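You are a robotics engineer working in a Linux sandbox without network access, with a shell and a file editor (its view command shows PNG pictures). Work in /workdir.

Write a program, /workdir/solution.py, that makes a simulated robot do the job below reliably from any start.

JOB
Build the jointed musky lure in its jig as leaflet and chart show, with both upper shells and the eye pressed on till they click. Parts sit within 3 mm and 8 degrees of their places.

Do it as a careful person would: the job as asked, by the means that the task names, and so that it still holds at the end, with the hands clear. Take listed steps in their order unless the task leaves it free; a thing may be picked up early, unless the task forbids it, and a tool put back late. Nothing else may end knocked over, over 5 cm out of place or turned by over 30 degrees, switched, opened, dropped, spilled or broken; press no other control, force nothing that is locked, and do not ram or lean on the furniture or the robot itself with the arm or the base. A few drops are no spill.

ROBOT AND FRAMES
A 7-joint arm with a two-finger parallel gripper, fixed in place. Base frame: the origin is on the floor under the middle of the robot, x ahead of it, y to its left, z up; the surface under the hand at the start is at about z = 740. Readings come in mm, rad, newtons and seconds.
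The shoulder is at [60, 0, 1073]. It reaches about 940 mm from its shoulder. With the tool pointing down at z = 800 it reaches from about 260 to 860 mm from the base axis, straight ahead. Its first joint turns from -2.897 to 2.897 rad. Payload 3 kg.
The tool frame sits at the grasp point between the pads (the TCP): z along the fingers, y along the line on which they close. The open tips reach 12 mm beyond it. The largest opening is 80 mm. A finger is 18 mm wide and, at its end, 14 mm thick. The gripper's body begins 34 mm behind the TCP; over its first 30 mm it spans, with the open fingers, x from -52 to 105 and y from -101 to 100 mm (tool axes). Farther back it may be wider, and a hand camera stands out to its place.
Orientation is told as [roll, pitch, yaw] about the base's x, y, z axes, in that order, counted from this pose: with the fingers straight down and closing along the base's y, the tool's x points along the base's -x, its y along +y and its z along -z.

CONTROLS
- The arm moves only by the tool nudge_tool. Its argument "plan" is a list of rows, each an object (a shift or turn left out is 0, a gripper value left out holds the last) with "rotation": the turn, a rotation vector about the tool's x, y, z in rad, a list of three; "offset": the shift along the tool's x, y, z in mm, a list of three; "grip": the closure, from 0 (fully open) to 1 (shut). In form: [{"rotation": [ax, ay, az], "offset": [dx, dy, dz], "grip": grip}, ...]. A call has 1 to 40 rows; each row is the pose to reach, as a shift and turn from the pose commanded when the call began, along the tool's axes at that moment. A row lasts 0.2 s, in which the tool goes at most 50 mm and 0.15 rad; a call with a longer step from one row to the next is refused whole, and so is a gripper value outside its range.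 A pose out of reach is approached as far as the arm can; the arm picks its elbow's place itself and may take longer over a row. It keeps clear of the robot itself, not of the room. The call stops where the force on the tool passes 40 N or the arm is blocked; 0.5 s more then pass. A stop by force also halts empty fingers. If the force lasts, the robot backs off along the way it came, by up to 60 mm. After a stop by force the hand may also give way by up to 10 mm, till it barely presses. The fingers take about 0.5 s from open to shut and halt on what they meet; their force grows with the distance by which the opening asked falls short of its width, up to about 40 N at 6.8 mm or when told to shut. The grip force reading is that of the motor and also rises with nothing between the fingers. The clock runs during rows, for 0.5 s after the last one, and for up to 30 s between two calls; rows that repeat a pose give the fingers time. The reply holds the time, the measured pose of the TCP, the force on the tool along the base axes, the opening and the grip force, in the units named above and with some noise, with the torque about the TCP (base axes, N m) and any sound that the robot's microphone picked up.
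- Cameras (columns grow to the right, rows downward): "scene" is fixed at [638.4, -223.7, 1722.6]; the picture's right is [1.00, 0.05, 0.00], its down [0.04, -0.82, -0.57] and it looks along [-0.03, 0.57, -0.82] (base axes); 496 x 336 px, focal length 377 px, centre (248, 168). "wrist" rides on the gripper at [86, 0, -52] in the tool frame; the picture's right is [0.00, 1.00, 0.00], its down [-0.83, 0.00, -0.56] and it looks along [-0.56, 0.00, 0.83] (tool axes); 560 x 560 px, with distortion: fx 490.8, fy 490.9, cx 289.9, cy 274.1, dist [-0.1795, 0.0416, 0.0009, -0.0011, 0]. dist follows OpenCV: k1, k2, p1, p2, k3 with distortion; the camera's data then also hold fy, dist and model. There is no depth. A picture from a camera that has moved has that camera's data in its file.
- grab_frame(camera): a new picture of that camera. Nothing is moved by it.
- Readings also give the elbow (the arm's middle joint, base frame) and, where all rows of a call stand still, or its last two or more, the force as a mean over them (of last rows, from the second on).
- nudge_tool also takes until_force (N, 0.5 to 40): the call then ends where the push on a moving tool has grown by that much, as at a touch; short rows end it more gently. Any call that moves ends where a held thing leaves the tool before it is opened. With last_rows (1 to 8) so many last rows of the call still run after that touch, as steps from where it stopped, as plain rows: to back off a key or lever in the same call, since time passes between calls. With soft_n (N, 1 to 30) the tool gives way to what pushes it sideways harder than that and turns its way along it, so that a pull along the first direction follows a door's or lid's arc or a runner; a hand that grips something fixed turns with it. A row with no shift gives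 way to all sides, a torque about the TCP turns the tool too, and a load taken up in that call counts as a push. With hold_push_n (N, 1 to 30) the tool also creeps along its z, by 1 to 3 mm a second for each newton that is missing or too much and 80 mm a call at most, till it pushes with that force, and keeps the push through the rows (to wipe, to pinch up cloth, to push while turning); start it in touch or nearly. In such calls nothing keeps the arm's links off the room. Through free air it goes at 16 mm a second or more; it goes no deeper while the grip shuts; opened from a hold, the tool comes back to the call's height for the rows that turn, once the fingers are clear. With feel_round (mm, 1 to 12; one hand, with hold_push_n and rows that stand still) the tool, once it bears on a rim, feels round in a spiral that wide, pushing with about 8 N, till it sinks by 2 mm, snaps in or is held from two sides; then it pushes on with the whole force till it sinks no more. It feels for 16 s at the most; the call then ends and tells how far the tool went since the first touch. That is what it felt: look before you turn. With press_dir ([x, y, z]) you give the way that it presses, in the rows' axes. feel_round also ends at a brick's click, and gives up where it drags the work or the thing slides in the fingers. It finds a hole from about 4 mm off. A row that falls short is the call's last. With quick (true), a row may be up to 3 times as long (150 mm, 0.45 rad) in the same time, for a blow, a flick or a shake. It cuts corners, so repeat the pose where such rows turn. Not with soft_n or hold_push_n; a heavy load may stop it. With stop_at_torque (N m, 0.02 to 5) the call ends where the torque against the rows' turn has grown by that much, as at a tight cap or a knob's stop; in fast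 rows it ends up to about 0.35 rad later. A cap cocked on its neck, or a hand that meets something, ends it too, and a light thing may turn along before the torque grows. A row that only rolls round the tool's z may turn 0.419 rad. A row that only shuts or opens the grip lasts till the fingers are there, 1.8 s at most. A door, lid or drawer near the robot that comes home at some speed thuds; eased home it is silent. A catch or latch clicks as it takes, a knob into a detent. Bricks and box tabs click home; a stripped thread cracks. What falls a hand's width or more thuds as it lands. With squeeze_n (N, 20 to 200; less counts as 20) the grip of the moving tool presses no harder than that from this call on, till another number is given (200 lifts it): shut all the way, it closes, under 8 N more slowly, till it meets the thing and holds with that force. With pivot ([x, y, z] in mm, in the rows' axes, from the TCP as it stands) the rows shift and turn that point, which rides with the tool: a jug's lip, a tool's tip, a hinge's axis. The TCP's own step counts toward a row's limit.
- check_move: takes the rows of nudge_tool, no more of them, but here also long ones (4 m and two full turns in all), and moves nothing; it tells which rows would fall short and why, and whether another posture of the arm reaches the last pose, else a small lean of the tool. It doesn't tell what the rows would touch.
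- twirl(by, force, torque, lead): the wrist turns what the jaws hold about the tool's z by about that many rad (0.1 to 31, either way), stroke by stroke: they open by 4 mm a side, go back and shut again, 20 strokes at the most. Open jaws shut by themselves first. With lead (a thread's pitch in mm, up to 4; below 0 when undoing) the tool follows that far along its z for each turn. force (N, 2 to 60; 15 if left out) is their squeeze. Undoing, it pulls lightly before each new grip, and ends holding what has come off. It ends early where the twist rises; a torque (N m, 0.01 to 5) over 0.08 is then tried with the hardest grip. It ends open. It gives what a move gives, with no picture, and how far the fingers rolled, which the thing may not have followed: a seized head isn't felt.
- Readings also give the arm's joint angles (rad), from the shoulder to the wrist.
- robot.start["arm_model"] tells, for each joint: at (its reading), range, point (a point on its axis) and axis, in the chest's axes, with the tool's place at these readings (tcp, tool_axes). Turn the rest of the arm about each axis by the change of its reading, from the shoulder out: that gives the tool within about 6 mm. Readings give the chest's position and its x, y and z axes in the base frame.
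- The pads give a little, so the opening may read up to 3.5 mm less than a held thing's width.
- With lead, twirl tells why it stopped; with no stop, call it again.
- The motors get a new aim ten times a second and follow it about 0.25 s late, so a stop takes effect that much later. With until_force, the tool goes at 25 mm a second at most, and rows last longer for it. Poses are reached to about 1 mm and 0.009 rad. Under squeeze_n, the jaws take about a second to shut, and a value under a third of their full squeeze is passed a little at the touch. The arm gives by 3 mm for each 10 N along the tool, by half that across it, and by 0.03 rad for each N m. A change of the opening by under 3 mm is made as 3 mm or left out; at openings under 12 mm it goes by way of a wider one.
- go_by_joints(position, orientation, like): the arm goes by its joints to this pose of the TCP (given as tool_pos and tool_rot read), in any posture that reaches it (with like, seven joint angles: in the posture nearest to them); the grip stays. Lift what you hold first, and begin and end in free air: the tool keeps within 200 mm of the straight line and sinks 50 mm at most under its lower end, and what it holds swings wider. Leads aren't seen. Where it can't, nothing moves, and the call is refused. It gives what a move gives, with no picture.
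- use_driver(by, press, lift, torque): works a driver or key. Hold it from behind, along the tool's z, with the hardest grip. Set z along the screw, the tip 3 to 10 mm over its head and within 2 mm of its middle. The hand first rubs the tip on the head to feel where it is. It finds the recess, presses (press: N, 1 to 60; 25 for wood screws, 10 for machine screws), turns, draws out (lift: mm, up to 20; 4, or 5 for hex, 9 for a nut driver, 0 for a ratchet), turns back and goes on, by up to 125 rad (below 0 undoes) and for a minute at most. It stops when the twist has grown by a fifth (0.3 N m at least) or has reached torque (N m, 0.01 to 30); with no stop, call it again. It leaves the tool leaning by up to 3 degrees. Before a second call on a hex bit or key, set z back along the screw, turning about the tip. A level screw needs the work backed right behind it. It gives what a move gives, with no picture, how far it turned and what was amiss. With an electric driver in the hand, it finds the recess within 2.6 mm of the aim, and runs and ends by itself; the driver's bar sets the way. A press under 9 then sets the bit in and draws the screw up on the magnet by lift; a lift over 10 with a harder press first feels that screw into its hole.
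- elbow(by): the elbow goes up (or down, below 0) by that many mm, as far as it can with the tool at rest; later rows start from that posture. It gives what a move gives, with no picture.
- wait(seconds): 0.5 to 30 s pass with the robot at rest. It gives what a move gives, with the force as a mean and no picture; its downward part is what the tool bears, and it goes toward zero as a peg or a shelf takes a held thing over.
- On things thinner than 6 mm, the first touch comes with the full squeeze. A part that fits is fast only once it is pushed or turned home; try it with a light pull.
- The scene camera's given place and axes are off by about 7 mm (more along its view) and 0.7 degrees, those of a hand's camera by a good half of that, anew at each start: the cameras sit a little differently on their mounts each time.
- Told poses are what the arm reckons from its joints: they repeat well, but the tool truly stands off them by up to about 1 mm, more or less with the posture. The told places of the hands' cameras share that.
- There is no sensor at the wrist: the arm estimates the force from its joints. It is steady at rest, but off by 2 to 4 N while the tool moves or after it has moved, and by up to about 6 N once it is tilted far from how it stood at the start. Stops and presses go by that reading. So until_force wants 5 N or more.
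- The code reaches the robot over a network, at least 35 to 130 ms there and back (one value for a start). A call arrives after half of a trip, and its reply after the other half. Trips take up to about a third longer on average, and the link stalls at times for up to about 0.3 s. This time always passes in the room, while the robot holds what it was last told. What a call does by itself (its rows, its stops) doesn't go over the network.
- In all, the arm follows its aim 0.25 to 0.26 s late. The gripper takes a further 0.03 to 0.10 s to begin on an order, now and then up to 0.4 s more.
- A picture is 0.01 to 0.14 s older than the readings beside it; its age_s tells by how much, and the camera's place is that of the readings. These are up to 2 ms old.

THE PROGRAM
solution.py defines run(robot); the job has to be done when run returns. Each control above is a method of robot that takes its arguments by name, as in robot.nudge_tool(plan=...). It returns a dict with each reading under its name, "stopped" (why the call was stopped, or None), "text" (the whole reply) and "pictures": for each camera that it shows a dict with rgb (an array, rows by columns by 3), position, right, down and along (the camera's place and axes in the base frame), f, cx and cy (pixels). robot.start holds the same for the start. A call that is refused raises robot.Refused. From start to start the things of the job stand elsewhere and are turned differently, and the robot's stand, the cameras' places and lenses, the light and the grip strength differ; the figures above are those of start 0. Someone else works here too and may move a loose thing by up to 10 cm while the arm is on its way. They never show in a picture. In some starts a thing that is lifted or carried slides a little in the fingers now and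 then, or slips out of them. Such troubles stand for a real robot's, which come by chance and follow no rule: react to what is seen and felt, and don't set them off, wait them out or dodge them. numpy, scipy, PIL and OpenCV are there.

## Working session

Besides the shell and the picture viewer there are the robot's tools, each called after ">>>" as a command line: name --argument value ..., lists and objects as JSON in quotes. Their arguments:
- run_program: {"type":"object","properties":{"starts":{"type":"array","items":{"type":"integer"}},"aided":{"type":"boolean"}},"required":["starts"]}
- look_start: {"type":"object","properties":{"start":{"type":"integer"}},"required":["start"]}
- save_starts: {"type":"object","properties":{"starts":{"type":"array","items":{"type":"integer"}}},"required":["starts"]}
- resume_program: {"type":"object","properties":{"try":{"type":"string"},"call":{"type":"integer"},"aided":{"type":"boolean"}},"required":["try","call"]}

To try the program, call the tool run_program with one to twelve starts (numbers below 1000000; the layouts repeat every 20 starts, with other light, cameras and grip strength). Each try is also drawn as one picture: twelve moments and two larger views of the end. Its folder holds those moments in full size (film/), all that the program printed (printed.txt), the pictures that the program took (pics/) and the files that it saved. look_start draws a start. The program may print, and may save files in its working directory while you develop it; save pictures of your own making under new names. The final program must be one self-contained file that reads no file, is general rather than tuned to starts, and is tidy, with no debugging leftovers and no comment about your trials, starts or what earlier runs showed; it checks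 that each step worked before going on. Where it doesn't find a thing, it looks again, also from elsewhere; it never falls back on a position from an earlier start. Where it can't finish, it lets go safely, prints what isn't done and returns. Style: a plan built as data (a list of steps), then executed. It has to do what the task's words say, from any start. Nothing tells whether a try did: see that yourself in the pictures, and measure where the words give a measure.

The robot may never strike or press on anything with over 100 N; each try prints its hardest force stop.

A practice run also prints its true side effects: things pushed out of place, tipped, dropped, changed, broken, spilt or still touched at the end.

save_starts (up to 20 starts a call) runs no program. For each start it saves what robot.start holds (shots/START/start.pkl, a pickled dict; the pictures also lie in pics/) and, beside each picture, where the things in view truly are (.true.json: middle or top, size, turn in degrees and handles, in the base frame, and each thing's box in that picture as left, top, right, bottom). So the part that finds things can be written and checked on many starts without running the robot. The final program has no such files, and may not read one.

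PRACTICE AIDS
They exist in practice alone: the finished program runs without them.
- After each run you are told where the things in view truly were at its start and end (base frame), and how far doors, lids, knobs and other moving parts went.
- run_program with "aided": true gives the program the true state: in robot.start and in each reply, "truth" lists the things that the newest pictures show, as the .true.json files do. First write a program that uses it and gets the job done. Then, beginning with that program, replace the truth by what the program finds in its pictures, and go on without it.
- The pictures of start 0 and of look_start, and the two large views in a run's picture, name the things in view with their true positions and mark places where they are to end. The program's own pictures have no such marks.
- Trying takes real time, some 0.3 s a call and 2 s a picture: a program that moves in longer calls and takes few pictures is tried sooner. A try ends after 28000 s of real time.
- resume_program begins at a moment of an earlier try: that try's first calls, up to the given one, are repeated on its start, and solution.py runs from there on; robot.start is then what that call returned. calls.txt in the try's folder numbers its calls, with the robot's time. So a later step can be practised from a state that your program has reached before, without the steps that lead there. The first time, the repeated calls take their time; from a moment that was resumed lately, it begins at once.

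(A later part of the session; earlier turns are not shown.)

```bash
cd /workdir; cat src/2_fit.py src/3_find.py
```

```text
# ---------------------------------------------------------------- pictures and outline fitting

EDGE_CHANNELS = np.array([[1.0, 0.0, 0.15], [-1.0, -0.7, 0.25], [0.0, 0.7, 0.1]], np.float32)
EDGE = 0.02           # the contrast at which an edge counts half
CORRELATED = 4.0      # so many points along an edge tell as much as one free measurement


def finger_bodies(opening):
    """Both fingers, as convex bodies in the tool frame."""
    y = opening / 2
    pad = box(-9.5, 9.5, y - 0.5, y + 14.5, -6, 12.5)
    shank = np.vstack([rectangle(-10, 10, y + 6, y + 15, -3), rectangle(-12, 12, y + 6, y + 48, -36)])
    return [body * [1, side, 1] for body in (pad, shank) for side in (1, -1)]


class Rig:
    """The hand camera's pose in the tool frame: as told, and the correction to that."""
    told = np.eye(4)
    correction = np.eye(4)


def told_camera(picture):
    T = pose(picture['position'])
    T[:3, :3] = Rotation.from_matrix(np.array([picture['right'], picture['down'], picture['along']]).T).as_matrix()
    return T


class View:
    """A picture of the hand camera."""

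    def __init__(self, picture, rig, opening):
        self.told, self.rig, self.opening = told_camera(picture), rig, opening
        self.focal = np.array([picture['f'], picture.get('fy', picture['f'])])
        self.centre = np.array([picture['cx'], picture['cy']])
        self.dist = np.array(picture.get('dist', np.zeros(5)), float)
        self.image = cv2.GaussianBlur(picture['rgb'].astype(np.float32), (0, 0), 0.8)
        self.light = cv2.GaussianBlur(self.image.mean(2), (0, 0), 8)[..., None] + 25
        self.size = np.array(self.image.shape[1::-1])

    @property
    def camera(self):
        return self.told @ self.rig.correction

    @property
    def tool(self):
        return self.told @ inv(self.rig.told)

    def pixels(self, points):
        """Projects points that are given in the camera's frame."""
        depth = np.maximum(points[..., 2], 5)
        x, y = points[..., 0] / depth, points[..., 1] / depth
        r = np.minimum(x * x + y * y, 1.5)
        k1, k2, p1, p2 = self.dist[:4]
        gain = 1 + r * (k1 + r * k2)
        return np.stack([x * gain + 2 * p1 * x * y + p2 * (r + 2 * x * x),
                         y * gain + p1 * (r + 2 * y * y) + 2 * p2 * x * y], -1) * self.focal + self.centre

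    def project(self, points):
        return self.pixels(apply(inv(self.camera), points))

    def cover(self, bodies=(), margin=3):
        """A mask of the picture without its border, the fingers and the given bodies."""
        mask = np.zeros(self.size[::-1], np.uint8)
        for body in [apply(self.tool, f) for f in finger_bodies(self.opening)] + list(bodies):
            local = apply(inv(self.camera), body)
            if local[:, 2].min() > 5:
                rim = np.vstack(self.along(local, silhouette(local), 25)[:1] + (local,))
                cv2.fillConvexPoly(mask, cv2.convexHull(self.pixels(rim).round().astype(np.int32)), 1)
        mask[[0, -1]] = mask[:, [0, -1]] = 1
        return 1 - cv2.dilate(mask, np.ones((2 * margin + 1,) * 2, np.uint8))

    def along(self, local, order, gap):
        """Evenly spaced points on a chain of vertices, with the chain's direction."""
        chain = local[order]
        flat = chain[:, :2] / np.maximum(chain[:, 2:], 5) * self.focal
        run = np.r_[0, np.cumsum(norm(np.diff(flat, axis=0), axis=1) + 1e-6)]
        count = int(np.clip(run[-1] / gap, 1, 600))
        at = (np.arange(count) + 0.5) * run[-1] / count
        i = np.searchsorted(run, at) - 1
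        step = chain[i + 1] - chain[i]
        return chain[i] + step * ((at - run[i]) / (run[i + 1] - run[i]))[:, None], step

    def outline(self, shape, to_camera, mask, gap):
        """Points and tangents (in the shape's frame) on those edges of a shape that show."""
        chains = []
        for body in shape.bodies:
            local = apply(to_camera, body)
            if local[:, 2].max() > 30:
                chains.append(self.along(local, silhouette(local), gap))
        lines = shape.lines if inv(to_camera)[2, 3] > 8 else shape.below
        chains += [self.along(apply(to_camera, line), np.arange(len(line)), gap) for line in lines]
        if not chains:
            return np.zeros((0, 3)), np.zeros((0, 3))
        points, tangents = (np.vstack(c) for c in zip(*chains))
        seen = (points[:, 2] > 30) & (lookup(mask, self.pixels(points), cv2.INTER_NEAREST) > 0)
        tangents = tangents[seen] / (norm(tangents[seen], axis=1, keepdims=True) + 1e-9)
        return apply(inv(to_camera), points[seen]), tangents @ to_camera[:3, :3]

    def normals(self, points, tangents):
        at = self.pixels(points)
        along = self.pixels(points + 0.1 * tangents) - at
        return at, along[..., ::-1] * [1, -1] / (norm(along, axis=-1, keepdims=True) + 1e-9)

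    def contrast(self, at, normal, blur=0.0):
        """How strong an edge crosses the normals at these pixels, whatever the brightness there."""
        dx, dy = (lookup(s, at) for s in slopes(self, blur))
        return norm(dx * normal[..., :1] + dy * normal[..., 1:], axis=-1)


@lru_cache(8)
def slopes(view, blur):
    image = cv2.transform(cv2.GaussianBlur(view.image, (0, 0), blur) if blur else view.image, EDGE_CHANNELS.T)
    return [cv2.Sobel(image, -1, *d, scale=np.hypot(1.2, blur) / 8) / view.light for d in ((1, 0), (0, 1))]


def lookup(image, at, mode=cv2.INTER_LINEAR):
    """Samples an image at an array of pixels; zero outside."""
    flat = np.clip(at, -9, 9999).reshape(-1, 2).astype(np.float32)
    count = len(flat)
    grid = np.vstack([flat, np.zeros((512 - count % 512, 2), np.float32)]).reshape(-1, 512, 2)
    values = cv2.remap(image, grid, None, mode).reshape((-1,) + image.shape[2:])
    return values[:count].reshape(at.shape[:-1] + image.shape[2:])


def silhouette(local):
    flat = 1000 * local[:, :2] / np.maximum(local[:, 2:], 5)
    order = cv2.convexHull(flat.astype(np.float32), returnPoints=False).ravel()
    return np.r_[order, order[0]]


def clear_edge(contrast, edge=EDGE):
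    """From 0 for grain to 1 for a plain edge."""
    return contrast ** 2 / (contrast ** 2 + edge ** 2)


def best_of(view, shape, poses, mask, blur=0.0, edge=EDGE):
    """Scores poses of a shape, which lie near the first, by the edges under its outline."""
    to_camera = inv(view.camera) @ np.asarray(poses)
    points, tangents = view.outline(shape, to_camera[0], mask, 4 + 2 * blur)
    if len(points) < 4:
        return np.zeros(len(poses))
    turn = to_camera[:, :3, :3].transpose(0, 2, 1)
    at, normal = view.normals(points @ turn + to_camera[:, None, :3, 3], tangents @ turn)
    return (clear_edge(view.contrast(at, normal, blur), edge) * lookup(mask, at, cv2.INTER_NEAREST)).mean(1)


def fit(sights, spread, radii=(4, 2.5, 1.5), gap=3.5):
    """Fits parameters, which start at 0 with the given spread, so that outlines meet edges.

    A sight is a view, its mask, a shape, and a function of parameters and view that
    gives the shape's pose in the camera's frame. Returns the parameters, the share
    of the outlines that lies on edges, and the number of points.
    """
    spread = np.asarray(spread, float)
    x = np.zeros(len(spread))
    for radius in radii:
        reach = np.arange(-radius - 0.5, radius + 0.6, 0.5)
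        matches = []
        for view, mask, shape, to_camera in sights:
            T = to_camera(x, view)
            points, tangents = view.outline(shape, T, mask, gap)
            at, normal = view.normals(apply(T, points), tangents @ T[:3, :3].T)
            side = normal[:, None, ::-1] * [1, -1]
            line = at[:, None] + normal[:, None] * reach[:, None]
            profile = sum(view.contrast(line + k * side, normal[:, None]) for k in (-1, 1)) / 2
            before, here, after = profile[:, :-2], profile[:, 1:-1], profile[:, 2:]
            merit = clear_edge(here) * ((here >= before) & (here > after)) * np.exp(-(reach[1:-1] / radius) ** 2)
            k = np.arange(len(at)), merit.argmax(1)
            shift = reach[1:-1][k[1]] + 0.25 * (before[k] - after[k]) / np.minimum(before[k] - 2 * here[k] + after[k], -1e-9)
            weight = clear_edge(here[k]) * (merit[k] > 0)
            matches.append((view, points, at + normal * np.clip(shift, -radius, radius)[:, None], normal, weight, to_camera))

        def misses(x):
            return [((v.pixels(apply(f(x, v), p)) - q) * n).sum(1) for v, p, q, n, _, f in matches]

        weight = np.concatenate([m[4] for m in matches])
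        scale = max(0.5, radius / 3)
        for _ in range(3):
            miss = np.concatenate(misses(x))
            slope = np.array([np.concatenate(misses(x + d)) - miss for d in np.diag(spread / 100)]).T * 100
            w = weight / (scale ** 2 + miss ** 2) / CORRELATED
            x = x - spread * np.linalg.solve(slope.T * w @ slope + np.eye(len(x)), slope.T @ (w * miss) + x / spread)
    zoom = np.concatenate([v.focal[0] / apply(f(x, v), p)[:, 2] for v, p, *_, f in matches])
    miss = np.concatenate(misses(x)) / np.maximum(1, 0.3 * zoom)
    return x, float(np.mean(weight / (1 + miss ** 4))) if len(miss) else 0.0, len(miss)


def track(views, shape, guess, shift=6.0, turn=0.1, hidden=()):
    """Finds a shape that may have slid and turned on the level; returns its pose and the fit's quality.

    `shift` is how far it may be off: one number, or one for each of its x and y.
    """
    masks = [v.cover(hidden) for v in views]
    zoom = max(v.focal[0] / norm(v.camera[:3, 3] - guess[:3, 3]) for v in views)
    size = max(norm(p[:, :2], axis=1).max() for p in shape.bodies + shape.lines)
    T, spans = level(*guess[:3, 3], yaw_of(guess)), np.r_[np.broadcast_to(shift, 2), turn * size]
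    lean = inv(T) @ guess
    spread = np.where(spans > 0, [2, 2, 2 / size], 1e-6)
    while spans.max() * zoom > 3:
        step = max(spans.max() / 4, 2 / zoom)
        xs, ys, turns = (step * steps_within(span / step) for span in spans)
        poses = T @ levels(xs, ys, turns / size)
        scores = sum(best_of(v, shape, poses @ lean, m, round(step * zoom / 2.5)) for v, m in zip(views, masks))
        T, spans = poses[np.argmax(scores)], np.minimum(spans, 0.8 * step)

    def moved(x):
        return T @ level(x[0], x[1], 0, x[2]) @ lean

    radii = np.array([4, 2.5, 1.5]) * max(1, 0.3 * zoom)
    x, quality, count = fit([(v, m, shape, lambda x, v: inv(v.camera) @ moved(x)) for v, m in zip(views, masks)],
                            spread, radii)
    return moved(x), quality * min(1.0, count / 25)


def steps_within(limit):
    """0, 1, -1, 2, -2 ... up to the limit."""
    return np.array(sorted(range(-int(round(limit)), int(round(limit)) + 1), key=abs), float)


def levels(xs, ys, yaws):
    x, y, yaw = (a.ravel() for a in np.meshgrid(xs, ys, yaws))
    poses = np.tile(np.eye(4), (len(x), 1, 1))
    poses[:, 0, 0] = poses[:, 1, 1] = np.cos(yaw)
    poses[:, 1, 0], poses[:, 0, 1] = np.sin(yaw), -np.sin(yaw)
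    poses[:, 0, 3], poses[:, 1, 3] = x, y
    return poses


# ---------------------------------------------------------------- finding things on the table

FAINT = 0.35          # a fit of less quality than this shows nothing
CLEAR = 0.42          # the least quality of a fit in a close look
SURE = 0.55           # a fit of more quality than this leaves no doubt


def chroma(image):
    log = np.log(image + 6)
    return np.stack([log[..., 0] - log[..., 1], log[..., 2] - log[..., 1]], -1)


def table_chroma(views):
    """The commonest colour in the pictures, which is the table's."""
    values = np.vstack([chroma(v.image[::4, ::4])[v.cover()[::4, ::4] > 0] for v in views])
    middle = np.median(values, 0)
    for _ in range(5):
        middle = values[norm(values - middle, axis=1) < 0.12].mean(0)
    return middle


class Chart:
    """The pictures laid flat, at the height of the parts' middles, and sorted by colour."""

    def __init__(self, views, table_colour, cell=1.5):
        self.cell = cell
        corners = np.vstack([self.footprint(v) for v in views])
        self.low = corners.min(0)
        columns, rows = np.ceil((corners.max(0) - self.low) / cell).astype(int)
        self.grid = (np.stack(np.meshgrid(np.arange(columns), np.arange(rows)), -1) * cell + self.low).astype(np.float32)
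        total, weight = np.zeros((rows, columns, 3), np.float32), np.zeros((rows, columns), np.float32)
        for view in views:
            (left, top), (right, bottom) = np.sort(self.cells(self.footprint(view)), 0)[[0, -1]].astype(int)
            window = np.s_[top:bottom, left:right]
            local = apply(inv(view.camera), np.dstack([self.grid[window], np.full(weight[window].shape, TABLE + 8)]))
            at = view.pixels(local.astype(np.float32))
            inside = np.minimum(cv2.distanceTransform(view.cover(margin=12), cv2.DIST_L2, 3), 30)
            w = lookup(inside, at) ** 2 * (local[..., 2] > 30) * (300 / norm(local, axis=-1)) ** 10
            total[window] += lookup(view.image, at) * w[..., None]
            weight[window] += w
        self.seen = weight > 0
        self.inner = cv2.erode(self.seen.astype(np.uint8), disc(4))
        image = cv2.GaussianBlur(total / np.maximum(weight, 1e-30)[..., None], (0, 0), 0.7)
        red, blue = np.moveaxis(chroma(image) - table_colour, -1, 0)
        self.red, self.blue = red, blue
        self.warm = self.seen & ((red > 0.24) | (blue < -0.25))
        self.gray = self.seen & ~self.warm & (red + blue > 0.18)
        self.table = self.seen & ~self.warm & ~self.gray

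    @staticmethod
    def footprint(view):
        rays = np.array([[x, y, 1] for x in (-0.72, 0, 0.72) for y in (-0.72, 0.72)]) @ view.camera[:3, :3].T
        eye = view.camera[:3, 3]
        spots = eye[:2] + rays[:, :2] * (eye[2] - TABLE) / np.maximum(-rays[:, 2:], 0.05)
        return np.clip(spots, SHOULDER[:2] - 1100, SHOULDER[:2] + 1100)

    def cells(self, points):
        return (np.asarray(points)[..., :2] - self.low) / self.cell

    def blobs(self, mask, least, most=np.inf, close=0):
        """The connected patches of a mask whose area lies within the limits, as index arrays."""
        mask = mask.astype(np.uint8)
        if close:
            mask = cv2.morphologyEx(mask, cv2.MORPH_CLOSE, np.ones((close, close), np.uint8))
        count, labels, stats, _ = cv2.connectedComponentsWithStats(mask)
        for i in range(1, count):
            left, top, width, height, area = stats[i]
            if least <= area * self.cell ** 2 <= most:
                rows, columns = np.nonzero(labels[top:top + height, left:left + width] == i)
                yield rows + top, columns + left

    def shows(self, thing):
        """The share of a thing that lies well within the pictures."""
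        return lookup(self.inner, self.cells(solid([thing])), cv2.INTER_NEAREST).mean()

    def around(self, blob, free, width=9.0):
        """The share of table in what was seen of a patch's surroundings."""
        pad = int(width / self.cell)
        top, left = max(blob[0].min() - pad, 0), max(blob[1].min() - pad, 0)
        window = np.s_[top:blob[0].max() + pad + 1, left:blob[1].max() + pad + 1]
        return (self.table & free)[window].sum() / max((self.seen & free)[window].sum() - len(blob[0]), 1)

    def shade(self, things, views, margin):
        """The cells behind which these things stand in any of the views."""
        mask = np.zeros(self.seen.shape, np.uint8)
        for thing in things:
            for view in facing(views, thing.pose, 3) or views[:1]:
                eye = view.camera[:3, 3]
                for body in thing.shape.bodies:
                    ray = apply(thing.pose, body) - eye
                    spots = eye + ray * (TABLE + 8 - eye[2]) / np.minimum(ray[:, 2:], -10)
                    cv2.fillConvexPoly(mask, cv2.convexHull(self.cells(spots).round().astype(np.int32)), 1)
        return cv2.dilate(mask, disc(margin / self.cell)) > 0

    def match(self, outline, free, symmetry, count):
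        """The places where a footprint covers coloured cells and has table all round it."""
        cell = 3 * self.cell
        signed = np.where(free, self.warm * 1.0 - self.table, 0).astype(np.float32)
        signed = cv2.resize(signed, None, fx=1 / 3, fy=1 / 3, interpolation=cv2.INTER_AREA)
        half = int(norm(outline[:, :2], axis=1).max() / cell) + 5
        best, best_yaw = np.full(signed.shape, -9.0), np.zeros(signed.shape)
        for yaw in np.linspace(0, symmetry, int(symmetry * half / 2), endpoint=False):
            inside = np.zeros((2 * half + 1,) * 2, np.uint8)
            corners = (apply(level(yaw=yaw), outline)[:, :2] / cell + half) * 16
            cv2.fillConvexPoly(inside, cv2.convexHull(corners.astype(np.int32)), 1, shift=4)
            rim = cv2.dilate(inside, disc(3)) - cv2.dilate(inside, disc(1))
            inside = cv2.erode(inside, disc(1))
            score = cv2.filter2D(signed, -1, inside / inside.sum() - rim / rim.sum(), borderType=cv2.BORDER_CONSTANT)
            best_yaw[score > best] = yaw
            best = np.maximum(best, score)
        for _ in range(count):
            row, column = np.unravel_index(best.argmax(), best.shape)
            if best[row, column] < 1.3:
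                return
            yield level(*self.low + cell * np.array([column, row]) + self.cell, TABLE, best_yaw[row, column])
            cv2.circle(best, (int(column), int(row)), int(45 / cell), -9, -1)


def disc(radius):
    return cv2.getStructuringElement(cv2.MORPH_ELLIPSE, (2 * int(round(radius)) + 1,) * 2)


def facing(views, T, count):
    """Those views, nearest first, that have a place in the picture."""
    shown = [v for v in views if lookup(v.cover(margin=8), v.project([T[:3, 3] + [0, 0, 8]]), cv2.INTER_NEAREST)[0]]
    return sorted(shown, key=lambda v: norm(v.camera[:3, 3] - T[:3, 3]))[:count]


@dataclass(eq=False)
class Thing:
    name: str
    pose: np.ndarray
    quality: float = 1.0

    @property
    def shape(self):
        return SHAPES[self.name]

    @property
    def part(self):
        return 'diving lip' if self.name == 'block with lip' else self.name

    @property
    def fallen(self):
        """Whether it lies otherwise than level on the table or, for the lip, in its block."""
        return self.name in HOLDS and not np.allclose(self.pose[2], [0, 0, 1, TABLE])

    def bodies(self):
        return [apply(self.pose, b) for b in self.shape.bodies]


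def gap(a, b):
    """The level distance between two things; about 0 where they overlap."""
    return max(0, cKDTree(solid([a])[:, :2]).query(solid([b])[:, :2])[0].min() - 0.5)


def best_fit(views, guesses, shift, turn, hidden=(), count=2):
    """The best of some (name, pose) guesses, as a Thing, by the nearest `count` views."""
    views = facing(views, guesses[0][1], count) or views
    return max((Thing(name, *track(views, SHAPES[name], T, shift, turn, hidden)) for name, T in guesses),
               key=lambda thing: thing.quality)


def find_jig(chart, views):
    for T in chart.match(rectangle(-168, 168, -56, 56, 0), chart.seen, PI, 1):
        T = T @ level(yaw=PI) if np.cos(yaw_of(T) + PI / 2 - bearing(T[:3, 3])) < 0 else T
        return [best_fit(views, [('jig', T @ level(0, 10, JIG_HEIGHT))], 8, 0.05)]
    return []


def find_big(chart, views, fixed, lip_in_block):
    """The loose shells and the lip's block."""
    seen, free = [], ~chart.shade(fixed, views, 3)
    for end, outline in (('head', HEAD), ('tail', TAIL)):
        for T in chart.match(shell_rim(outline, 0), free, 2 * PI, 3):
            middle = chart.cells(apply(T, levels(np.linspace(-35, 35, 15), [-8, 0, 8], [0])[:, :3, 3]))
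            red, blue = lookup(chart.red, middle), lookup(chart.blue, middle)
            name = f"{'lower' if np.mean((red > 0.2) & (blue > -0.55)) > 0.5 else 'upper'} {end} shell"
            seen.append(best_fit(views, [(name, T), (name, T @ level(yaw=PI))], 8, 0.12))
        free &= ~chart.shade([t for t in seen if t.quality > 0.65], views, 3)
    for T in chart.match(rectangle(-24, 24, -24, 24, 0), free, PI / 2, 3):
        block = best_fit(views, [('block', T)], 8, 0.3)
        guesses = [('block with lip', block.pose @ level(yaw=k * PI / 2) @ LIP_IN_BLOCK) for k in range(4)]
        seen.append(best_fit(views, guesses, 2, 0.03) if lip_in_block else block)
    found = []
    for thing in sorted(seen, key=lambda t: -t.quality):
        if thing.quality > 0.5 and chart.shows(thing) > 0.8 and not any(t.name == thing.name or gap(t, thing) < 1 for t in found):
            found.append(thing)
    return found


def find_small(chart, views, big):
    """The slugs, rattle, eye and brass barrels, as if they stood; one that lies fits poorly."""
    free = ~chart.shade(big, views, 4)
    hidden = [b for thing in big for b in thing.bodies()]
    gray = cv2.morphologyEx((chart.gray & free).astype(np.uint8), cv2.MORPH_OPEN, disc(2))
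    found = []
    for mask in (chart.warm & free, gray):
        for blob in chart.blobs(mask, 50, 1900 if mask is gray else 1100):
            if chart.around(blob, free) < 0.55:
                continue
            red, blue = np.median(chart.red[blob]), np.median(chart.blue[blob])
            if mask is gray:
                names = ['small slug', 'large slug']
            else:
                names = ['rattle chamber'] if red + blue > 0.35 else ['barrel', 'glass eye']
            T = level(*chart.grid[blob].mean(0), TABLE)
            found.append(best_fit(views, [(name, T) for name in names], 10 if mask is gray else 5, 0, hidden))
    wired = find_wires(views, [t for t in found if t.name == 'barrel'])
    return wired + [t for t in found if t.name != 'barrel' and all(gap(t, w) > 1 for w in wired)]


def find_wires(views, barrels):
    """Tells the barrels apart by their wires: the link joins two, and a hanger ends in a ring."""
    def score(shape, poses):
        return np.max([best_of(v, shape, poses, v.cover()) for v in facing(views, poses[0], 2) or views], 0)

    links = []
    for a, b in combinations(barrels, 2):
        if abs(apart(a.pose, b.pose) - 38) < 3:
            T = joining(a.pose, b.pose)
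            links.append((score(wire(-11, 11), T @ levels([0], [0, -0.7, 0.7], [0])).max(), T, a, b))
    found = []
    for merit, T, a, b in sorted(links, key=lambda link: -link[0])[:1]:
        if merit > 0.5:
            found.append(best_fit(views, [('joint link', T)], 1, 0.03))
            barrels = [t for t in barrels if t not in (a, b)]
    for barrel in barrels:
        fans = [barrel.pose @ levels([0], [0], yaw + np.radians(2.5) * steps_within(3)) for yaw in ALL_ROUND]
        T = np.vstack(fans)[np.argmax(np.concatenate([score(HANGER_WIRE, fan) for fan in fans]))]
        found.append(best_fit(views, [('wire hanger', T)], 1, 0.03))
    return found
```

```bash
cd /workdir; cat src/3_trace.py src/4_arm.py
```

```text
# ---------------------------------------------------------------- finding a part that has fallen

def tint(view, part, table_colour, known):
    """A picture of how well each pixel's colour speaks for the part; little where a known thing explains it."""
    red, blue = np.moveaxis(chroma(view.image) - table_colour, -1, 0)
    if 'shell' in part:
        match = blue < -0.42
    elif part == 'rattle chamber':
        match = red > 0.9
    elif part == 'diving lip' or 'slug' in part:
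        match = (red + blue > 0.18) & (red - blue < 0.35)
    else:
        match = (blue < -0.45) & (red > 0.1)
    wood = [b for t in known for b in t.bodies()[:1] if t.name == 'jig' or 'lower' in t.name]
    rest = [b for t in known for b in t.bodies()[t.name == 'jig' or 'lower' in t.name:]]
    likely = match * (0.3 + 0.7 * view.cover(rest, 1))
    if 'shell' in part:
        likely = np.maximum(likely, (red > 0.24) * (0.3 + 0.7 * view.cover(wood + rest, 1)))
    likely = np.where(view.cover(), likely, 0.3)
    return cv2.GaussianBlur(likely.astype(np.float32), (0, 0), 2)


def scattered(rng, count, shift, turn):
    poses = np.tile(np.eye(4), (count, 1, 1))
    poses[1:, :3, :3] = Rotation.from_rotvec(rng.normal(0, turn, (count - 1, 3))).as_matrix()
    poses[1:, :3, 3] = rng.normal(0, shift, (count - 1, 3))
    return poses


def right_way_up(part, T):
    return T @ FLIPS[part] if part in FLIPS and T[2, 2] < 0 else T


class Hunt:
    """A random search, in several views, for a part that may lie in any way near an expected pose."""

    def __init__(self, views, part, table_colour, known):
        self.views, self.part, self.rng = views, part, np.random.default_rng(0)
        self.masks = [v.cover() for v in views]
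        self.tints = [tint(v, part, table_colour, known) for v in views]
        self.paints = [((chroma(v.image) - table_colour)[..., 1] < -0.42).astype(np.float32) for v in views]
        self.origin, relief = SHOULDER[:2] - 1100, np.zeros((1100, 1100), np.float32)
        for body in sorted((b for t in known for b in t.bodies()), key=lambda b: b[:, 2].max()):
            corners = ((body[:, :2] - self.origin) / 2).round().astype(np.int32)
            cv2.fillConvexPoly(relief, cv2.convexHull(corners), float(body[:, 2].max() - TABLE))
        self.relief = cv2.erode(relief, disc(1)), cv2.dilate(relief, disc(3))
        core = SHAPES['barrel' if part in WIRES else part]
        self.centred = pose(-core.middle)
        self.shape = core.at(self.centred)
        corners = np.vstack(self.shape.bodies)
        self.size = norm(corners, axis=1).max()
        self.corners = self.rng.permutation(corners)[:24]
        self.inside = corners[self.rng.integers(len(corners), size=(24, 2))].mean(1) * 0.9

    def colour(self, poses):
        """How well the colours suit each pose; nothing where the part would be buried or would float."""
        points = self.inside @ poses[:, :3, :3].transpose(0, 2, 1) + poses[:, None, :3, 3]
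        corners = self.corners @ poses[:, :3, :3].transpose(0, 2, 1) + poses[:, None, :3, 3]
        buried = (poses[:, 2, 3] < self.ground(poses[:, :3, 3], 0) - 4) | (points[..., 2].min(1) < TABLE - 1)
        floats = (np.hstack([corners, points])[..., 2] - self.ground(np.hstack([corners, points]), 1)).min(1) > 5
        return ~buried * ~floats * np.mean([lookup(t, v.project(points)).mean(1) for v, t in zip(self.views, self.tints)], 0)

    def ground(self, points, widened):
        return TABLE + lookup(self.relief[widened], (points[..., :2] - self.origin) / 2, cv2.INTER_NEAREST)

    def edges(self, shape, poses, blur=0):
        return np.mean([best_of(v, shape, poses, m, blur, 2.5 * EDGE) for v, m in zip(self.views, self.masks)], 0)

    def seeds(self, expected, count=30000):
        if 'shell' in self.part:
            poses = expected @ inv(self.centred) @ scattered(self.rng, count, 30, [0.3, 0.2, 0.35])
            poses[::6] = poses[::6] @ pose(turn=(PI, 0, 0))
        else:
            poses = scattered(self.rng, count, 0, 2)
            poses[:, :2, 3] = expected[:2, 3] + self.rng.normal(0, 55, (count, 2))
        poses[:, 2, 3] = TABLE + self.rng.uniform(2, 45, count)
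        poses = poses[np.argsort(-self.colour(poses))]
        if 'shell' in self.part:
            poses = np.vstack([[expected @ inv(self.centred)], poses[:5000]])
            poses = poses[np.argsort(-self.score(poses, 4))]
        return poses

    def score(self, poses, blur):
        return np.minimum(self.colour(poses), 0.6) ** 0.5 * self.edges(self.shape, poses, blur)

    def narrow(self, seeds, shake):
        """Shakes the seeds less and less, and keeps fewer and fewer of them."""
        for shift in np.geomspace(shake, 0.5, 9):
            best = []
            for seed in seeds:
                poses = seed @ scattered(self.rng, min(600, 8000 // len(seeds)), shift, min(0.4, 1.8 * shift / self.size))
                scores = self.score(poses, min(4, int(shift)))
                best.append((scores.max(), poses[scores.argmax()]))
            seeds = [T for _, T in sorted(best, key=itemgetter(0))[int(0.4 * len(best)):]]
        return seeds

    def with_wire(self, barrel):
        """The hanger or link to which a barrel belongs."""
        offset = level(19 * (self.part == 'joint link'))
        rest = HANGER_WIRE if self.part == 'wire hanger' else wire(7, 31) + cylinder(6).at(level(38))
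        fans = [barrel @ level(yaw=yaw) @ pose((0, 0, 8)) @ scattered(self.rng, 150, 0.4, 0.1) @ pose((0, 0, -8))
                for yaw in ALL_ROUND]
        return np.vstack(fans)[np.argmax(np.concatenate([self.edges(rest.two_sided(), fan) for fan in fans]))] @ offset

    def refine(self, T):
        shape, middle = SHAPES[self.part], pose(SHAPES[self.part].middle)

        def moved(x):
            return T @ middle @ pose(x[:3], x[3:]) @ inv(middle)

        sights = [(v, m, shape, lambda x, v: inv(v.camera) @ moved(x)) for v, m in zip(self.views, self.masks)]
        x, quality, _ = fit(sights, [2, 2, 2, 0.15, 0.15, 0.15], (5, 3, 2, 1.5))
        return Thing(self.part, right_way_up(self.part, moved(x)), quality)

    def merit(self, thing):
        """The fit's quality, less for wrong colours, for few views of it, and for the wrong face up."""
        core = thing.pose @ level(-19 * (self.part == 'joint link')) @ inv(self.centred)
        merit = thing.quality - max(0, 0.25 - self.colour(core[None])[0]) + 0.05 * (self.part == 'diving lip')
        merit -= 0.2 * (len(facing(self.views, core, 4)) < len(self.views) - 1)
        if self.part == 'glass eye' or 'shell' in self.part:
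            upright = thing.pose[2, 2] > 0
            face = apply(core, self.inside if 'shell' in self.part else [[0, 0, 5.2 if upright else -5.2]])
            painted = np.mean([lookup(p, v.project(face)).mean() for v, p in zip(self.views, self.paints)])
            thing.painted = painted  #dbg
            merit -= 0.25 * ((painted > 0.42) != (upright == ('upper' in self.part)))
        return float(merit)

    def settle(self, seeds):
        """The part as it lies near the seeds; on the table and level, where that suits the pictures about as well."""
        found = self.narrow(seeds, 1.5 + self.size / 10)
        if 'shell' in self.part:
            found += [self.narrow([found[-1] @ pose(turn=turn)] * 3, 7)[-1] for turn in PI * np.eye(3)]
        else:
            found += self.narrow(found[-1] @ scattered(self.rng, 120, 0.5, 2), 1.5)
        poses = [self.with_wire(T @ self.centred) if self.part in WIRES else T @ self.centred for T in found]
        best = max((self.refine(T) for T in poses), key=self.merit)
        middle = best.shape.middle
        guess = level(*apply(best.pose, middle)[:2], TABLE, yaw_of(best.pose)) @ level(*-middle[:2])
        upright = best_fit(self.views, [(self.part, guess)], 3, 0 if self.part in ROUND_PARTS else 0.1, count=4)
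        return upright if self.merit(upright) > self.merit(best) - 0.05 else best

    def find(self, expected):
        """Tries the likeliest places one after the other; None if the part is at none of them."""
        seeds, things = self.seeds(expected), []
        while len(things) < 5 and len(seeds) and not any(self.merit(t) > SURE for t in things):
            here = norm(seeds[:, :2, 3] - seeds[0, :2, 3], axis=1) < 10 + self.size / 2
            things.append(self.settle(seeds[here][:60]))
            seeds = seeds[~here]
        best = max(things, key=self.merit)
        self.tried = things  #dbg
        return best if self.merit(best) > CLEAR + 0.04 else None
# ---------------------------------------------------------------- the arm

FINGERS_DOWN = np.diag([-1.0, 1.0, -1.0])
TIP = 12.0                        # how far the fingertips reach beyond the TCP
WRIST_MIDDLE, WRIST_SPAN = 0.72, 2.55   # the hand's yaw, less its bearing, that the last joint allows
STRETCH_LIMIT = 714.0             # from the shoulder to the wrist
GIVE = np.array([0.15, 0.15, 0.3])      # mm for each newton, with the fingers down
PADS_GIVE = 1.8


class Trouble(Exception):
    """A move or a check went wrong, and the step has to be taken up again."""


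def tool_pose(position, yaw, pitch=0.0, roll=0.0):
    """The camera looks along `yaw`; a positive pitch lifts the camera's side of the hand."""
    T = pose(position)
    T[:3, :3] = Rotation.from_euler('xyz', [roll, pitch, yaw]).as_matrix() @ FINGERS_DOWN
    return T


def coordinates(T):
    """Bearing, radius, height, roll, pitch and wrist turn: moves are even in these."""
    roll, pitch, yaw = Rotation.from_matrix(T[:3, :3] @ FINGERS_DOWN).as_euler('xyz')
    azimuth = bearing(T[:3, 3])
    return np.array([azimuth, norm(T[:2, 3] - SHOULDER[:2]), T[2, 3], roll, pitch, wrap(yaw - azimuth, WRIST_MIDDLE)])


def from_coordinates(c):
    return tool_pose(polar(*c[:3]), c[0] + c[5], c[4], c[3])


def stretch(T):
    to_flange = T[:3, 3] - 207 * T[:3, 2] - SHOULDER
    along = to_flange @ T[:3, 2]
    return np.hypot(along, norm(to_flange - along * T[:3, 2]) - 88)


def strain(T):
    """The cost of a tool pose near the arm's limits; infinite beyond them."""
    if stretch(T) > STRETCH_LIMIT or norm(T[:2, 3]) < 290 or T[2, 2] > 0:
        return np.inf
    roll, pitch, twist = coordinates(T)[3:]
    if abs(twist - WRIST_MIDDLE) > WRIST_SPAN or abs(roll) > 0.6 or pitch < -0.62 or (pitch > 0.75 and abs(twist) > 1.7):
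        return np.inf
    twist = abs(twist - WRIST_MIDDLE)
    return max(0, stretch(T) - 700) / 10 + 0.2 * twist + max(0, twist - 2.1)


def between(A, B, share):
    turn = Rotation.from_matrix(B[:3, :3] @ A[:3, :3].T).as_rotvec()
    T = pose(turn=share * turn) @ A
    T[:3, 3] = A[:3, 3] + share * (B[:3, 3] - A[:3, 3])
    return T


def angle_between(A, B):
    return Rotation.from_matrix(B[:3, :3] @ A[:3, :3].T).magnitude()


class Arm:
    def __init__(self, robot):
        self.robot, self.rig = robot, Rig()
        self.bias = np.zeros(3)
        self.pairs = []
        self.clicks = 0
        self.take(robot.start)
        self.rig.told = inv(self.tool) @ told_camera(robot.start['pictures']['wrist'])

    def take(self, reply):
        roll, pitch, yaw = reply['tool_rot']
        self.reply, self.opening = reply, reply['gripper_width']
        self.tool = tool_pose(reply['tool_pos'] + self.bias, yaw, pitch, roll)
        self.clicks += any(word in str(reply.get('heard', '')) for word in ('snap', 'click'))

    def snap(self):
        view = View(self.robot.grab_frame(camera='wrist')['pictures']['wrist'], self.rig, self.opening)
        dbg('    snap', (view.tool - self.tool)[:3, 3].round(1))  #dbg
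        self.pairs.append((pose(-self.bias) @ self.tool, view.told))
        self.tool = view.tool
        return view

    def learn_mount(self):
        """Sorts the gap between the tool's readings and the camera's into mount and bias."""
        readings, cameras = (np.array(a) for a in zip(*self.pairs))
        rows = np.concatenate([readings[:, :3, :3], np.tile(np.eye(3), (len(readings), 1, 1))], 2).reshape(-1, 6)
        gaps = (cameras - readings)[:, :3, 3].ravel()
        x = np.linalg.lstsq(np.vstack([rows, 0.2 * np.eye(6)[3:]]), np.r_[gaps, 0, 0, 0], rcond=None)[0]
        self.rig.told = pose(x[:3], Rotation.from_matrix((inv(readings) @ cameras)[:, :3, :3]).mean().as_rotvec())
        self.bias = x[3:]

    def follow(self, poses, opening=None, **options):
        """Runs through the poses, one a row; False if something stopped the tool."""
        for start in range(0, len(poses), 40):
            plan = [{'offset': T[:3, 3].tolist(), 'rotation': Rotation.from_matrix(T[:3, :3]).as_rotvec().tolist()}
                    for T in inv(self.tool) @ np.array(poses[start:start + 40])]
            if opening is not None:
                plan[0]['grip'] = float(np.clip(1 - opening / 80, 0, 1))
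            self.take(self.robot.nudge_tool(plan=plan, **options))
            dbg_move(self, poses[min(start + 39, len(poses) - 1)])  #dbg
            if 'left the tool' in str(self.reply['stopped']):
                raise Trouble('the part has slipped from the fingers')
            if self.reply['stopped']:
                return False
        return True

    def line(self, *goals, step=15.0, **options):
        """Straight moves from goal to goal, at `step` mm a row."""
        poses = []
        for A, B in zip((self.tool,) + goals, goals):
            count = int(np.ceil(max(norm((B - A)[:3, 3]) / step, angle_between(A, B) / 0.08, 1)))
            poses += [between(A, B, (i + 1) / count) for i in range(count)]
        return self.follow(poses, **options)

    def route(self, way, step, opening=None):
        """Goes through a list of coordinates at an even pace, starting and ending gently."""
        way = np.array(way)
        change = np.diff(way, axis=0)
        length = norm(np.c_[change[:, 0] * np.maximum(way[1:, 1], way[:-1, 1]), change[:, 1:3]], axis=1)
        turn = norm(np.c_[change[:, 3:5], change[:, 0] + change[:, 5]], axis=1)
        run = np.r_[0, np.cumsum(np.maximum(length / step, turn / min(0.13, step / 220)) + 1e-6)]
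        pace = np.r_[0.3, 0.7, np.ones(max(0, int(np.ceil(run[-1] - 1.85)))), 0.6, 0.25, 0, 0]
        at = np.cumsum(pace) / pace.sum() * run[-1]
        return self.follow([from_coordinates(c) for c in np.array([np.interp(at, run, a) for a in way.T]).T], opening)

    def change_posture(self, goal):
        """Goes by the joints to a pose that the present posture doesn't reach."""
        azimuth, _, _, roll, pitch, twist = coordinates(goal)
        try:
            self.take(self.robot.go_by_joints(position=(goal[:3, 3] - self.bias).tolist(), orientation=[roll, pitch, wrap(azimuth + twist)],
                                              like=[azimuth, 0.3, 0, 2, 0, 0.8, -twist]))
        except self.robot.Refused:
            raise Trouble('the arm does not get there') from None
        dbg('by joints', self.reply['joint angles'], self.reply['stopped'])  #dbg

    def lift_elbow(self):
        """Brings the elbow back up when it has wandered to the side."""
        elbow = np.array(self.reply['elbow'])
        if abs(np.sin(bearing(elbow) - bearing(self.tool[:3, 3]))) * norm((elbow - SHOULDER)[:2]) > 130:
            self.take(self.robot.elbow(by=250))
            dbg('elbow', elbow, self.reply['elbow'], self.reply['joint angles'])  #dbg

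    def relax(self):
        """Gives way to the force on the tool, so that nothing springs when the fingers open."""
        force = np.array(self.reply['ft_force'])
        if norm(force) > 5:
            self.line(pose(force * GIVE) @ self.tool, step=1.5)

    def open(self, opening):
        self.follow([self.tool], opening)
```

```bash
cd /workdir; cat src/5_room.py
```

```text
# ---------------------------------------------------------------- room for the hand, and grasps

def surface(shape, spacing=2.5):
    """Points on the top of each body of a shape, its edge included."""
    points = []
    for body in shape.bodies:
        hull = cv2.convexHull(body[:, :2].astype(np.float32))
        low, high = body[:, :2].min(0), body[:, :2].max(0)
        grid = np.stack(np.meshgrid(*(np.arange(a, b, 2 * spacing) for a, b in zip(low, high))), -1).reshape(-1, 2)
        inner = [p for p in grid if cv2.pointPolygonTest(hull, tuple(p), False) > 0]
        flat = np.vstack([dotted(np.vstack([hull[:, 0], hull[:1, 0]]), spacing)] + inner)
        points.append(np.c_[flat, np.full(len(flat), body[:, 2].max())])
    return np.vstack(points)


def dotted(line, spacing):
    run = np.r_[0, np.cumsum(norm(np.diff(line, axis=0), axis=1))]
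    at = np.linspace(0, run[-1], int(run[-1] / spacing) + 2)
    return np.array([np.interp(at, run, a) for a in line.T]).T


SURFACES = {name: surface(shape) for name, shape in SHAPES.items()}
WIRES = {'wire hanger': np.vstack([dotted(l, 2) for l in HANGER_WIRE.lines]) + [0, 0, 1],
         'joint link': np.vstack([dotted(l, 2) for l in wire(-12, 12).lines]) + [0, 0, 1]}
NO_POINTS = np.zeros((0, 3))


def solid(things):
    """Points on the upper sides of things."""
    points = [NO_POINTS]
    for thing in things:
        sides = thing.shape.bodies if tilt_of(thing.pose) > 0.2 else []
        points.append(apply(thing.pose, np.vstack([SURFACES[thing.name], WIRES.get(thing.name, NO_POINTS), *sides])))
    return np.vstack(points)


def find_walls(chart, views, things):
    """Points on what stands behind the parts: leaflet and chart, which lean back, and the cans."""
    far = norm(chart.grid - SHOULDER[:2], axis=-1) > 600
    standing = (chart.seen & ~chart.table & far & ~chart.shade(things, views, 8)).astype(np.uint8)
    standing = cv2.morphologyEx(cv2.morphologyEx(standing, cv2.MORPH_CLOSE, disc(2)), cv2.MORPH_OPEN, disc(16))
    depth = cv2.distanceTransform(standing, cv2.DIST_L2, 5)[::4, ::4] * chart.cell
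    points = [NO_POINTS]
    for height in range(10, 260, 30):
        face = chart.grid[::4, ::4][(depth > 0.3 * height) & (depth < 0.3 * height + 8)]
        points.append(np.c_[face, np.full(len(face), TABLE + height)])
    return np.vstack(points)


def fingertip_height(T, opening):
    return T[2, 3] + TIP * T[2, 2] - 9 * abs(T[2, 0]) - (opening / 2 + 14) * abs(T[2, 1])


def clearance(T, opening, points):
    """The room beside the fingers and the hand's body, among the points that they don't pass over."""
    high = points[:, 2] > fingertip_height(T, opening) - 0.3
    x, y, z = apply(inv(T), points).T
    fingers = np.maximum(abs(x) - 9, abs(y) - opening / 2 - 14 - np.clip(-4 - z, 0, 32))
    body = np.minimum(np.maximum(abs(x) - 52, abs(y) - 101), np.maximum(abs(x - 55) - 55, abs(y) - 55))
    behind = z < -30 - np.clip((x - 74) / 1.4, 0, 22) - np.clip((-44 - x) / 0.7, 0, 10)
    return min(fingers[high & (z < TIP + 0.3)].min(initial=99), body[behind].min(initial=99))


HAND_CORNERS = np.array([[-51, 0, -44], [105, 0, -56], [0, 101, -34], [0, -101, -34]], float)


@dataclass
class Grasp:
    tool: np.ndarray      # the tool's pose in the part's frame
    width: float
    opening: float
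    cost: float = 0.0
    direct: bool = True   # whether the part can go straight to its place in this grasp


def make_grasp(name, spot, tip, yaw, pitch):
    """The middle of the fingertips' edge at `tip` above a spot of the part; None if they don't fit."""
    T = tool_pose((*spot, tip), yaw, pitch) @ pose((0, 0, -TIP))
    top = SURFACES[name]
    x, y, z = apply(inv(T), np.vstack([top, top * [1, 1, 0] + [0, 0, tip]])).T
    pinched = y[(abs(x) < 9) & (z < TIP + 4)]
    width = np.ptp(pinched)
    if width > 70:
        return None
    T = T @ pose((0, (pinched.min() + pinched.max()) / 2, 0))
    opening = min(80.0, width + (22 if width > 30 else 16))
    wires = WIRES.get(name, NO_POINTS)
    wires = wires[abs(apply(inv(T), wires)[:, 1]) > width / 2 - 2.5]
    if clearance(T, opening, wires + [0, 0, 1.2]) < 1:
        return None
    over_ring = clearance(T, opening, wires[wires[:, 0] > 21] + [0, 0, 4]) < 0
    return Grasp(T, width, opening, 6 * abs(pitch) + 3 * over_ring)


def tilted_tip(tip, pitch):
    """The height for the middle of the fingertips' edge that leaves its low corner at `tip`."""
    return tip + 9 * abs(np.sin(pitch))


ALONG, ACROSS = [0.0, PI], [PI / 2, -PI / 2]

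# Where a part is taken to be set in: the spot, the fingertips' height and the hand's yaws on it.
HOLDS = {
    'lower tail shell': ((8, 0), 4.0, ALONG),
    'lower head shell': ((-12, 0), 4.0, ALONG),
    'upper tail shell': ((8, 0), 2.5, ALONG),
    'upper head shell': ((-10, 0), 2.5, ALONG),
    'joint link': ((0, 0), 10.2, ACROSS),
    'wire hanger': ((0, 0), 11.4, np.radians([s * a for a in (8, 25, 42, 53, 65, 90, 115, 127, 138, 155, 172) for s in (1, -1)])),
    'rattle chamber': ((0, 0), 10.0, ALL_ROUND),
    'small slug': ((0, 0), 10.0, ALL_ROUND),
    'large slug': ((0, 0), 10.0, ALL_ROUND),
    'glass eye': ((0, 0), 3.0, ALL_ROUND),
    'diving lip': ((0, -7), 24.0, ACROSS),
}


@cache
def direct_grasps(name):
    spot, tip, yaws = HOLDS[name]
    grasps = []
    pitches = np.radians([0, 5, -5, 10, -10] + ([15, -15, 22, -22, 30] if name == 'diving lip' else []))
    for yaw in yaws:
        for pitch in pitches:
            grasp = make_grasp(name, spot, tilted_tip(tip - 0.5 * bool(pitch), pitch), yaw, pitch)
            if grasp:
                # The camera has to see the hanger's ring and the lip's blade.
                away = {'wire hanger': 2 * max(0, np.cos(yaw) - 0.3), 'diving lip': 2 * (yaw < 0)}
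                grasp.cost += away.get(name, 0)
                grasps += [grasp, narrowed(grasp)]
    return grasps


@cache
def fetching_grasps(name):
    """Grasps that only serve to bring a part to where it can be taken well."""
    grasps = []
    if 'shell' in name:
        spots = [(x, 0) for x in (np.arange(-60, 70, 15) if 'head' in name else np.arange(-42, 43, 12))]
    else:
        spots = [(-19, 0), (19, 0)] if name == 'joint link' else [(0, 0)]
    for spot in spots:
        for yaw in ALL_ROUND:
            askew = np.arcsin(abs(np.sin(yaw))) if 'shell' in name else 0
            for pitch in np.radians([0, 10, -10, 15, -15, 20, 25, 30, 35, 40]) if askew < 1.1 else []:
                tips = [tilted_tip(2.0, pitch)] + ([11.2 + abs(pitch)] if 'shell' not in name and name != 'glass eye' else [])
                for tip in tips:
                    grasp = make_grasp(name, spot, tip, yaw, pitch)
                    if grasp:
                        grasp.cost += 6 * askew + abs(spot[0]) / 25 + (tip > 10)
                        grasp.direct = False
                        grasps += [grasp, narrowed(grasp)]
    return grasps if name != 'diving lip' else []


def pinch_lines(thing):
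    """Where opposite faces of a part can be pinched, in its frame: a point, a direction, the width and a cost."""
    x, y, z = np.eye(3)
    if 'shell' in thing.name:
        outline, height = HEAD if 'head' in thing.name else TAIL, 4 if 'upper' in thing.name else SEAM - 4
        spots = np.linspace(0.9, -0.6, 7) * outline[0][0]
        return [((at, 0, height), y, 2 * np.interp(at, *outline), abs(at) / 40) for at in spots]
    if thing.name == 'diving lip':
        return ([((0, 0, h), y, 48, 0) for h in (15, 18, 21)] + [((0, -8, 18), z, 36, 0)]
                + [((0, at, h), x, 4, 0) for at, h in ((-7, 8), (-7, 28), (-15, 18), (15, 18))])
    if thing.name == 'joint link':
        return [((0, 0, 8), x, 50, 0)] + [((at, 0, 8), *line, 1) for at in (-19, 19) for line in ((y, 12), (z, 16))]
    width = np.ptp(thing.shape.bodies[0][:, 0])
    flat = np.arctan2(*thing.pose[2, 1::-1]) + PI / 2
    heights = (4,) if thing.name == 'glass eye' else (4.5, 8, 11.5)
    lines = [((0, 0, h), level(yaw=flat + turn)[:3, 0], width, 0) for turn in ALL_ROUND[:12:2] for h in heights]
    if thing.name != 'glass eye':
        lines.append(((0, 0, 8), z, 16, 0))
    return lines + [((12.75, 0, 8), x, 37.5, 1)] * (thing.name == 'wire hanger')


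def righting_grasps(thing):
    """Pinches on a part as it lies, costed by how safely it can be stood up from them."""
    own, grasps = apply(thing.pose, np.vstack(thing.shape.bodies + [WIRES.get(thing.name, NO_POINTS)])), []
    for (point, direction, width, cost), side in product(pinch_lines(thing), (1, -1)):
        axis, opening = side * thing.pose[:3, :3] @ direction, min(80, width + 16)
        slope, yaw = np.arcsin(np.clip(axis[2], -1, 1)), np.arctan2(-axis[0], axis[1])
        rolls = {round(slope - np.clip(slope, -lean, lean), 2) for lean in (0, 0.3, 0.6)}
        for roll, pitch, aside, depth in product(rolls, (-0.58, -0.45, -0.3, -0.15, 0, 0.25, 0.5), (-6, 0, 6), (9.5, 6.5, 3)):
            T = tool_pose(apply(thing.pose, point), yaw, 0, roll) @ pose(turn=(0, pitch, 0)) @ pose((aside, 0, -depth))
            if abs(roll) > 0.6 or fingertip_height(T, opening) < TABLE + 0.7:
                continue
            _, y, z = apply(inv(T), own).T
            if clearance(T, opening, own[(abs(y) > width / 2 + 3) | (z < -25)]) > 1:
                tool = inv(thing.pose) @ T
                doubt = 8 * abs(slope - roll) + 0.7 * (aside != 0) + 0.7 * (depth > 9)
                grasp = Grasp(tool, width, opening, cost + doubt + standing(thing.name, tool)[0], direct=False)
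                grasps += [grasp, narrowed(grasp)]
    return grasps


STANDING_POSES = np.array([tool_pose((0, 0, 0), 0, pitch) for pitch in np.radians(np.arange(-33, 81))])


def standing(name, tool):
    """How to stand a part on the table with the tool so on it: the risk, and both poses over the spot."""
    tools = STANDING_POSES
    parts = np.concatenate([tools @ inv(T @ tool) for T in (np.eye(4), FLIPS.get(name, np.eye(4)))])
    foot = (parts[:, 2, :3] @ np.vstack(SHAPES[name].bodies).T).min(1) + parts[:, 2, 3]
    hand = np.minimum((tools[:, 2, :3] @ HAND_CORNERS.T).min(1) - 3, TIP * tools[:, 2, 2] - 9 * abs(tools[:, 2, 0]) - 1)
    hand, tilt = np.tile(hand, 2), tilt_of(parts)
    topples = 1 - np.exp(-(tilt / (0.1 if name == 'diving lip' else 0.5)) ** 2)
    risk = 12 * topples + 5 * tilt + np.maximum(foot - hand, 0) / 1.5 + 2 * np.tile(abs(tools[:, 2, 0]), 2)
    best = risk.argmin()
    over = level(*-parts[best, :2, 3], -min(foot[best], hand[best]))
    return risk[best], over @ tools[best % len(tools)], level(yaw=yaw_of(parts[best]))


def indirect_grasps(thing):
    tilt = tilt_of(thing.pose)
    return (fetching_grasps(thing.part) if tilt < 0.45 else []) + (righting_grasps(thing) if thing.fallen else [])


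def narrowed(grasp):
    return replace(grasp, opening=grasp.width + 7, cost=grasp.cost + 1.5)


def cost_of(T, opening, points):
    """How badly a tool pose suits the arm and fits among the points; infinite if it doesn't."""
    cost = strain(T)
    if cost == np.inf or apply(T, HAND_CORNERS)[:, 2].min() < TABLE + 2.5 or fingertip_height(T, opening) < TABLE + 0.7:
        return np.inf
    room = clearance(T, opening, points)
    return np.inf if room < 1 else cost + max(0, 8 - room) ** 2 / 10


def best_drag(thing, points):
    """The pose of shut fingers on top of a part, and the move that draws it into the open; None if there is none."""
    body = thing.bodies()[0]
    middle, faces = body.mean(0), ConvexHull(body).equations
    faces = faces[faces[:, 2] > 0.01]
    top = np.r_[middle[:2], np.min(-(faces[:, :2] @ middle[:2] + faces[:, 3]) / faces[:, 2])]
    in_the_way = cKDTree(points[points[:, 2] > body[:, 2].min() + 1.5, :2])
    own = solid([thing])[:, :2]
    moves = sorted((50 * level(yaw=yaw)[:3, 0] for yaw in ALL_ROUND),
                   key=lambda move: -sum(min(in_the_way.query(own + share * move[:2])[0].min(), 25) for share in (0.15, 0.4, 0.7, 1)))
    for move in moves[:8]:
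        poses = [tool_pose(top + [0, 0, tilted_tip(0, pitch) / 2], yaw, pitch) @ pose((x, y, -TIP))
                 for yaw in ALL_ROUND[::2] for pitch, x in ((0, 0), (0, 7), (0, -7), (0.35, 0), (0.6, 0)) for y in (0, 11, -11)]
        costs = [max(cost_of(pose(share * move) @ raised(T, -1), 0, points) for share in (0, 0.5, 1))
                 + apart(T, pose(top)) / 5 for T in poses]
        if min(costs) < np.inf:
            return poses[np.argmin(costs)], move
    return None


def near(points, T, radius=190):
    return points[norm(points[:, :2] - T[:2, 3], axis=1) < radius]
```

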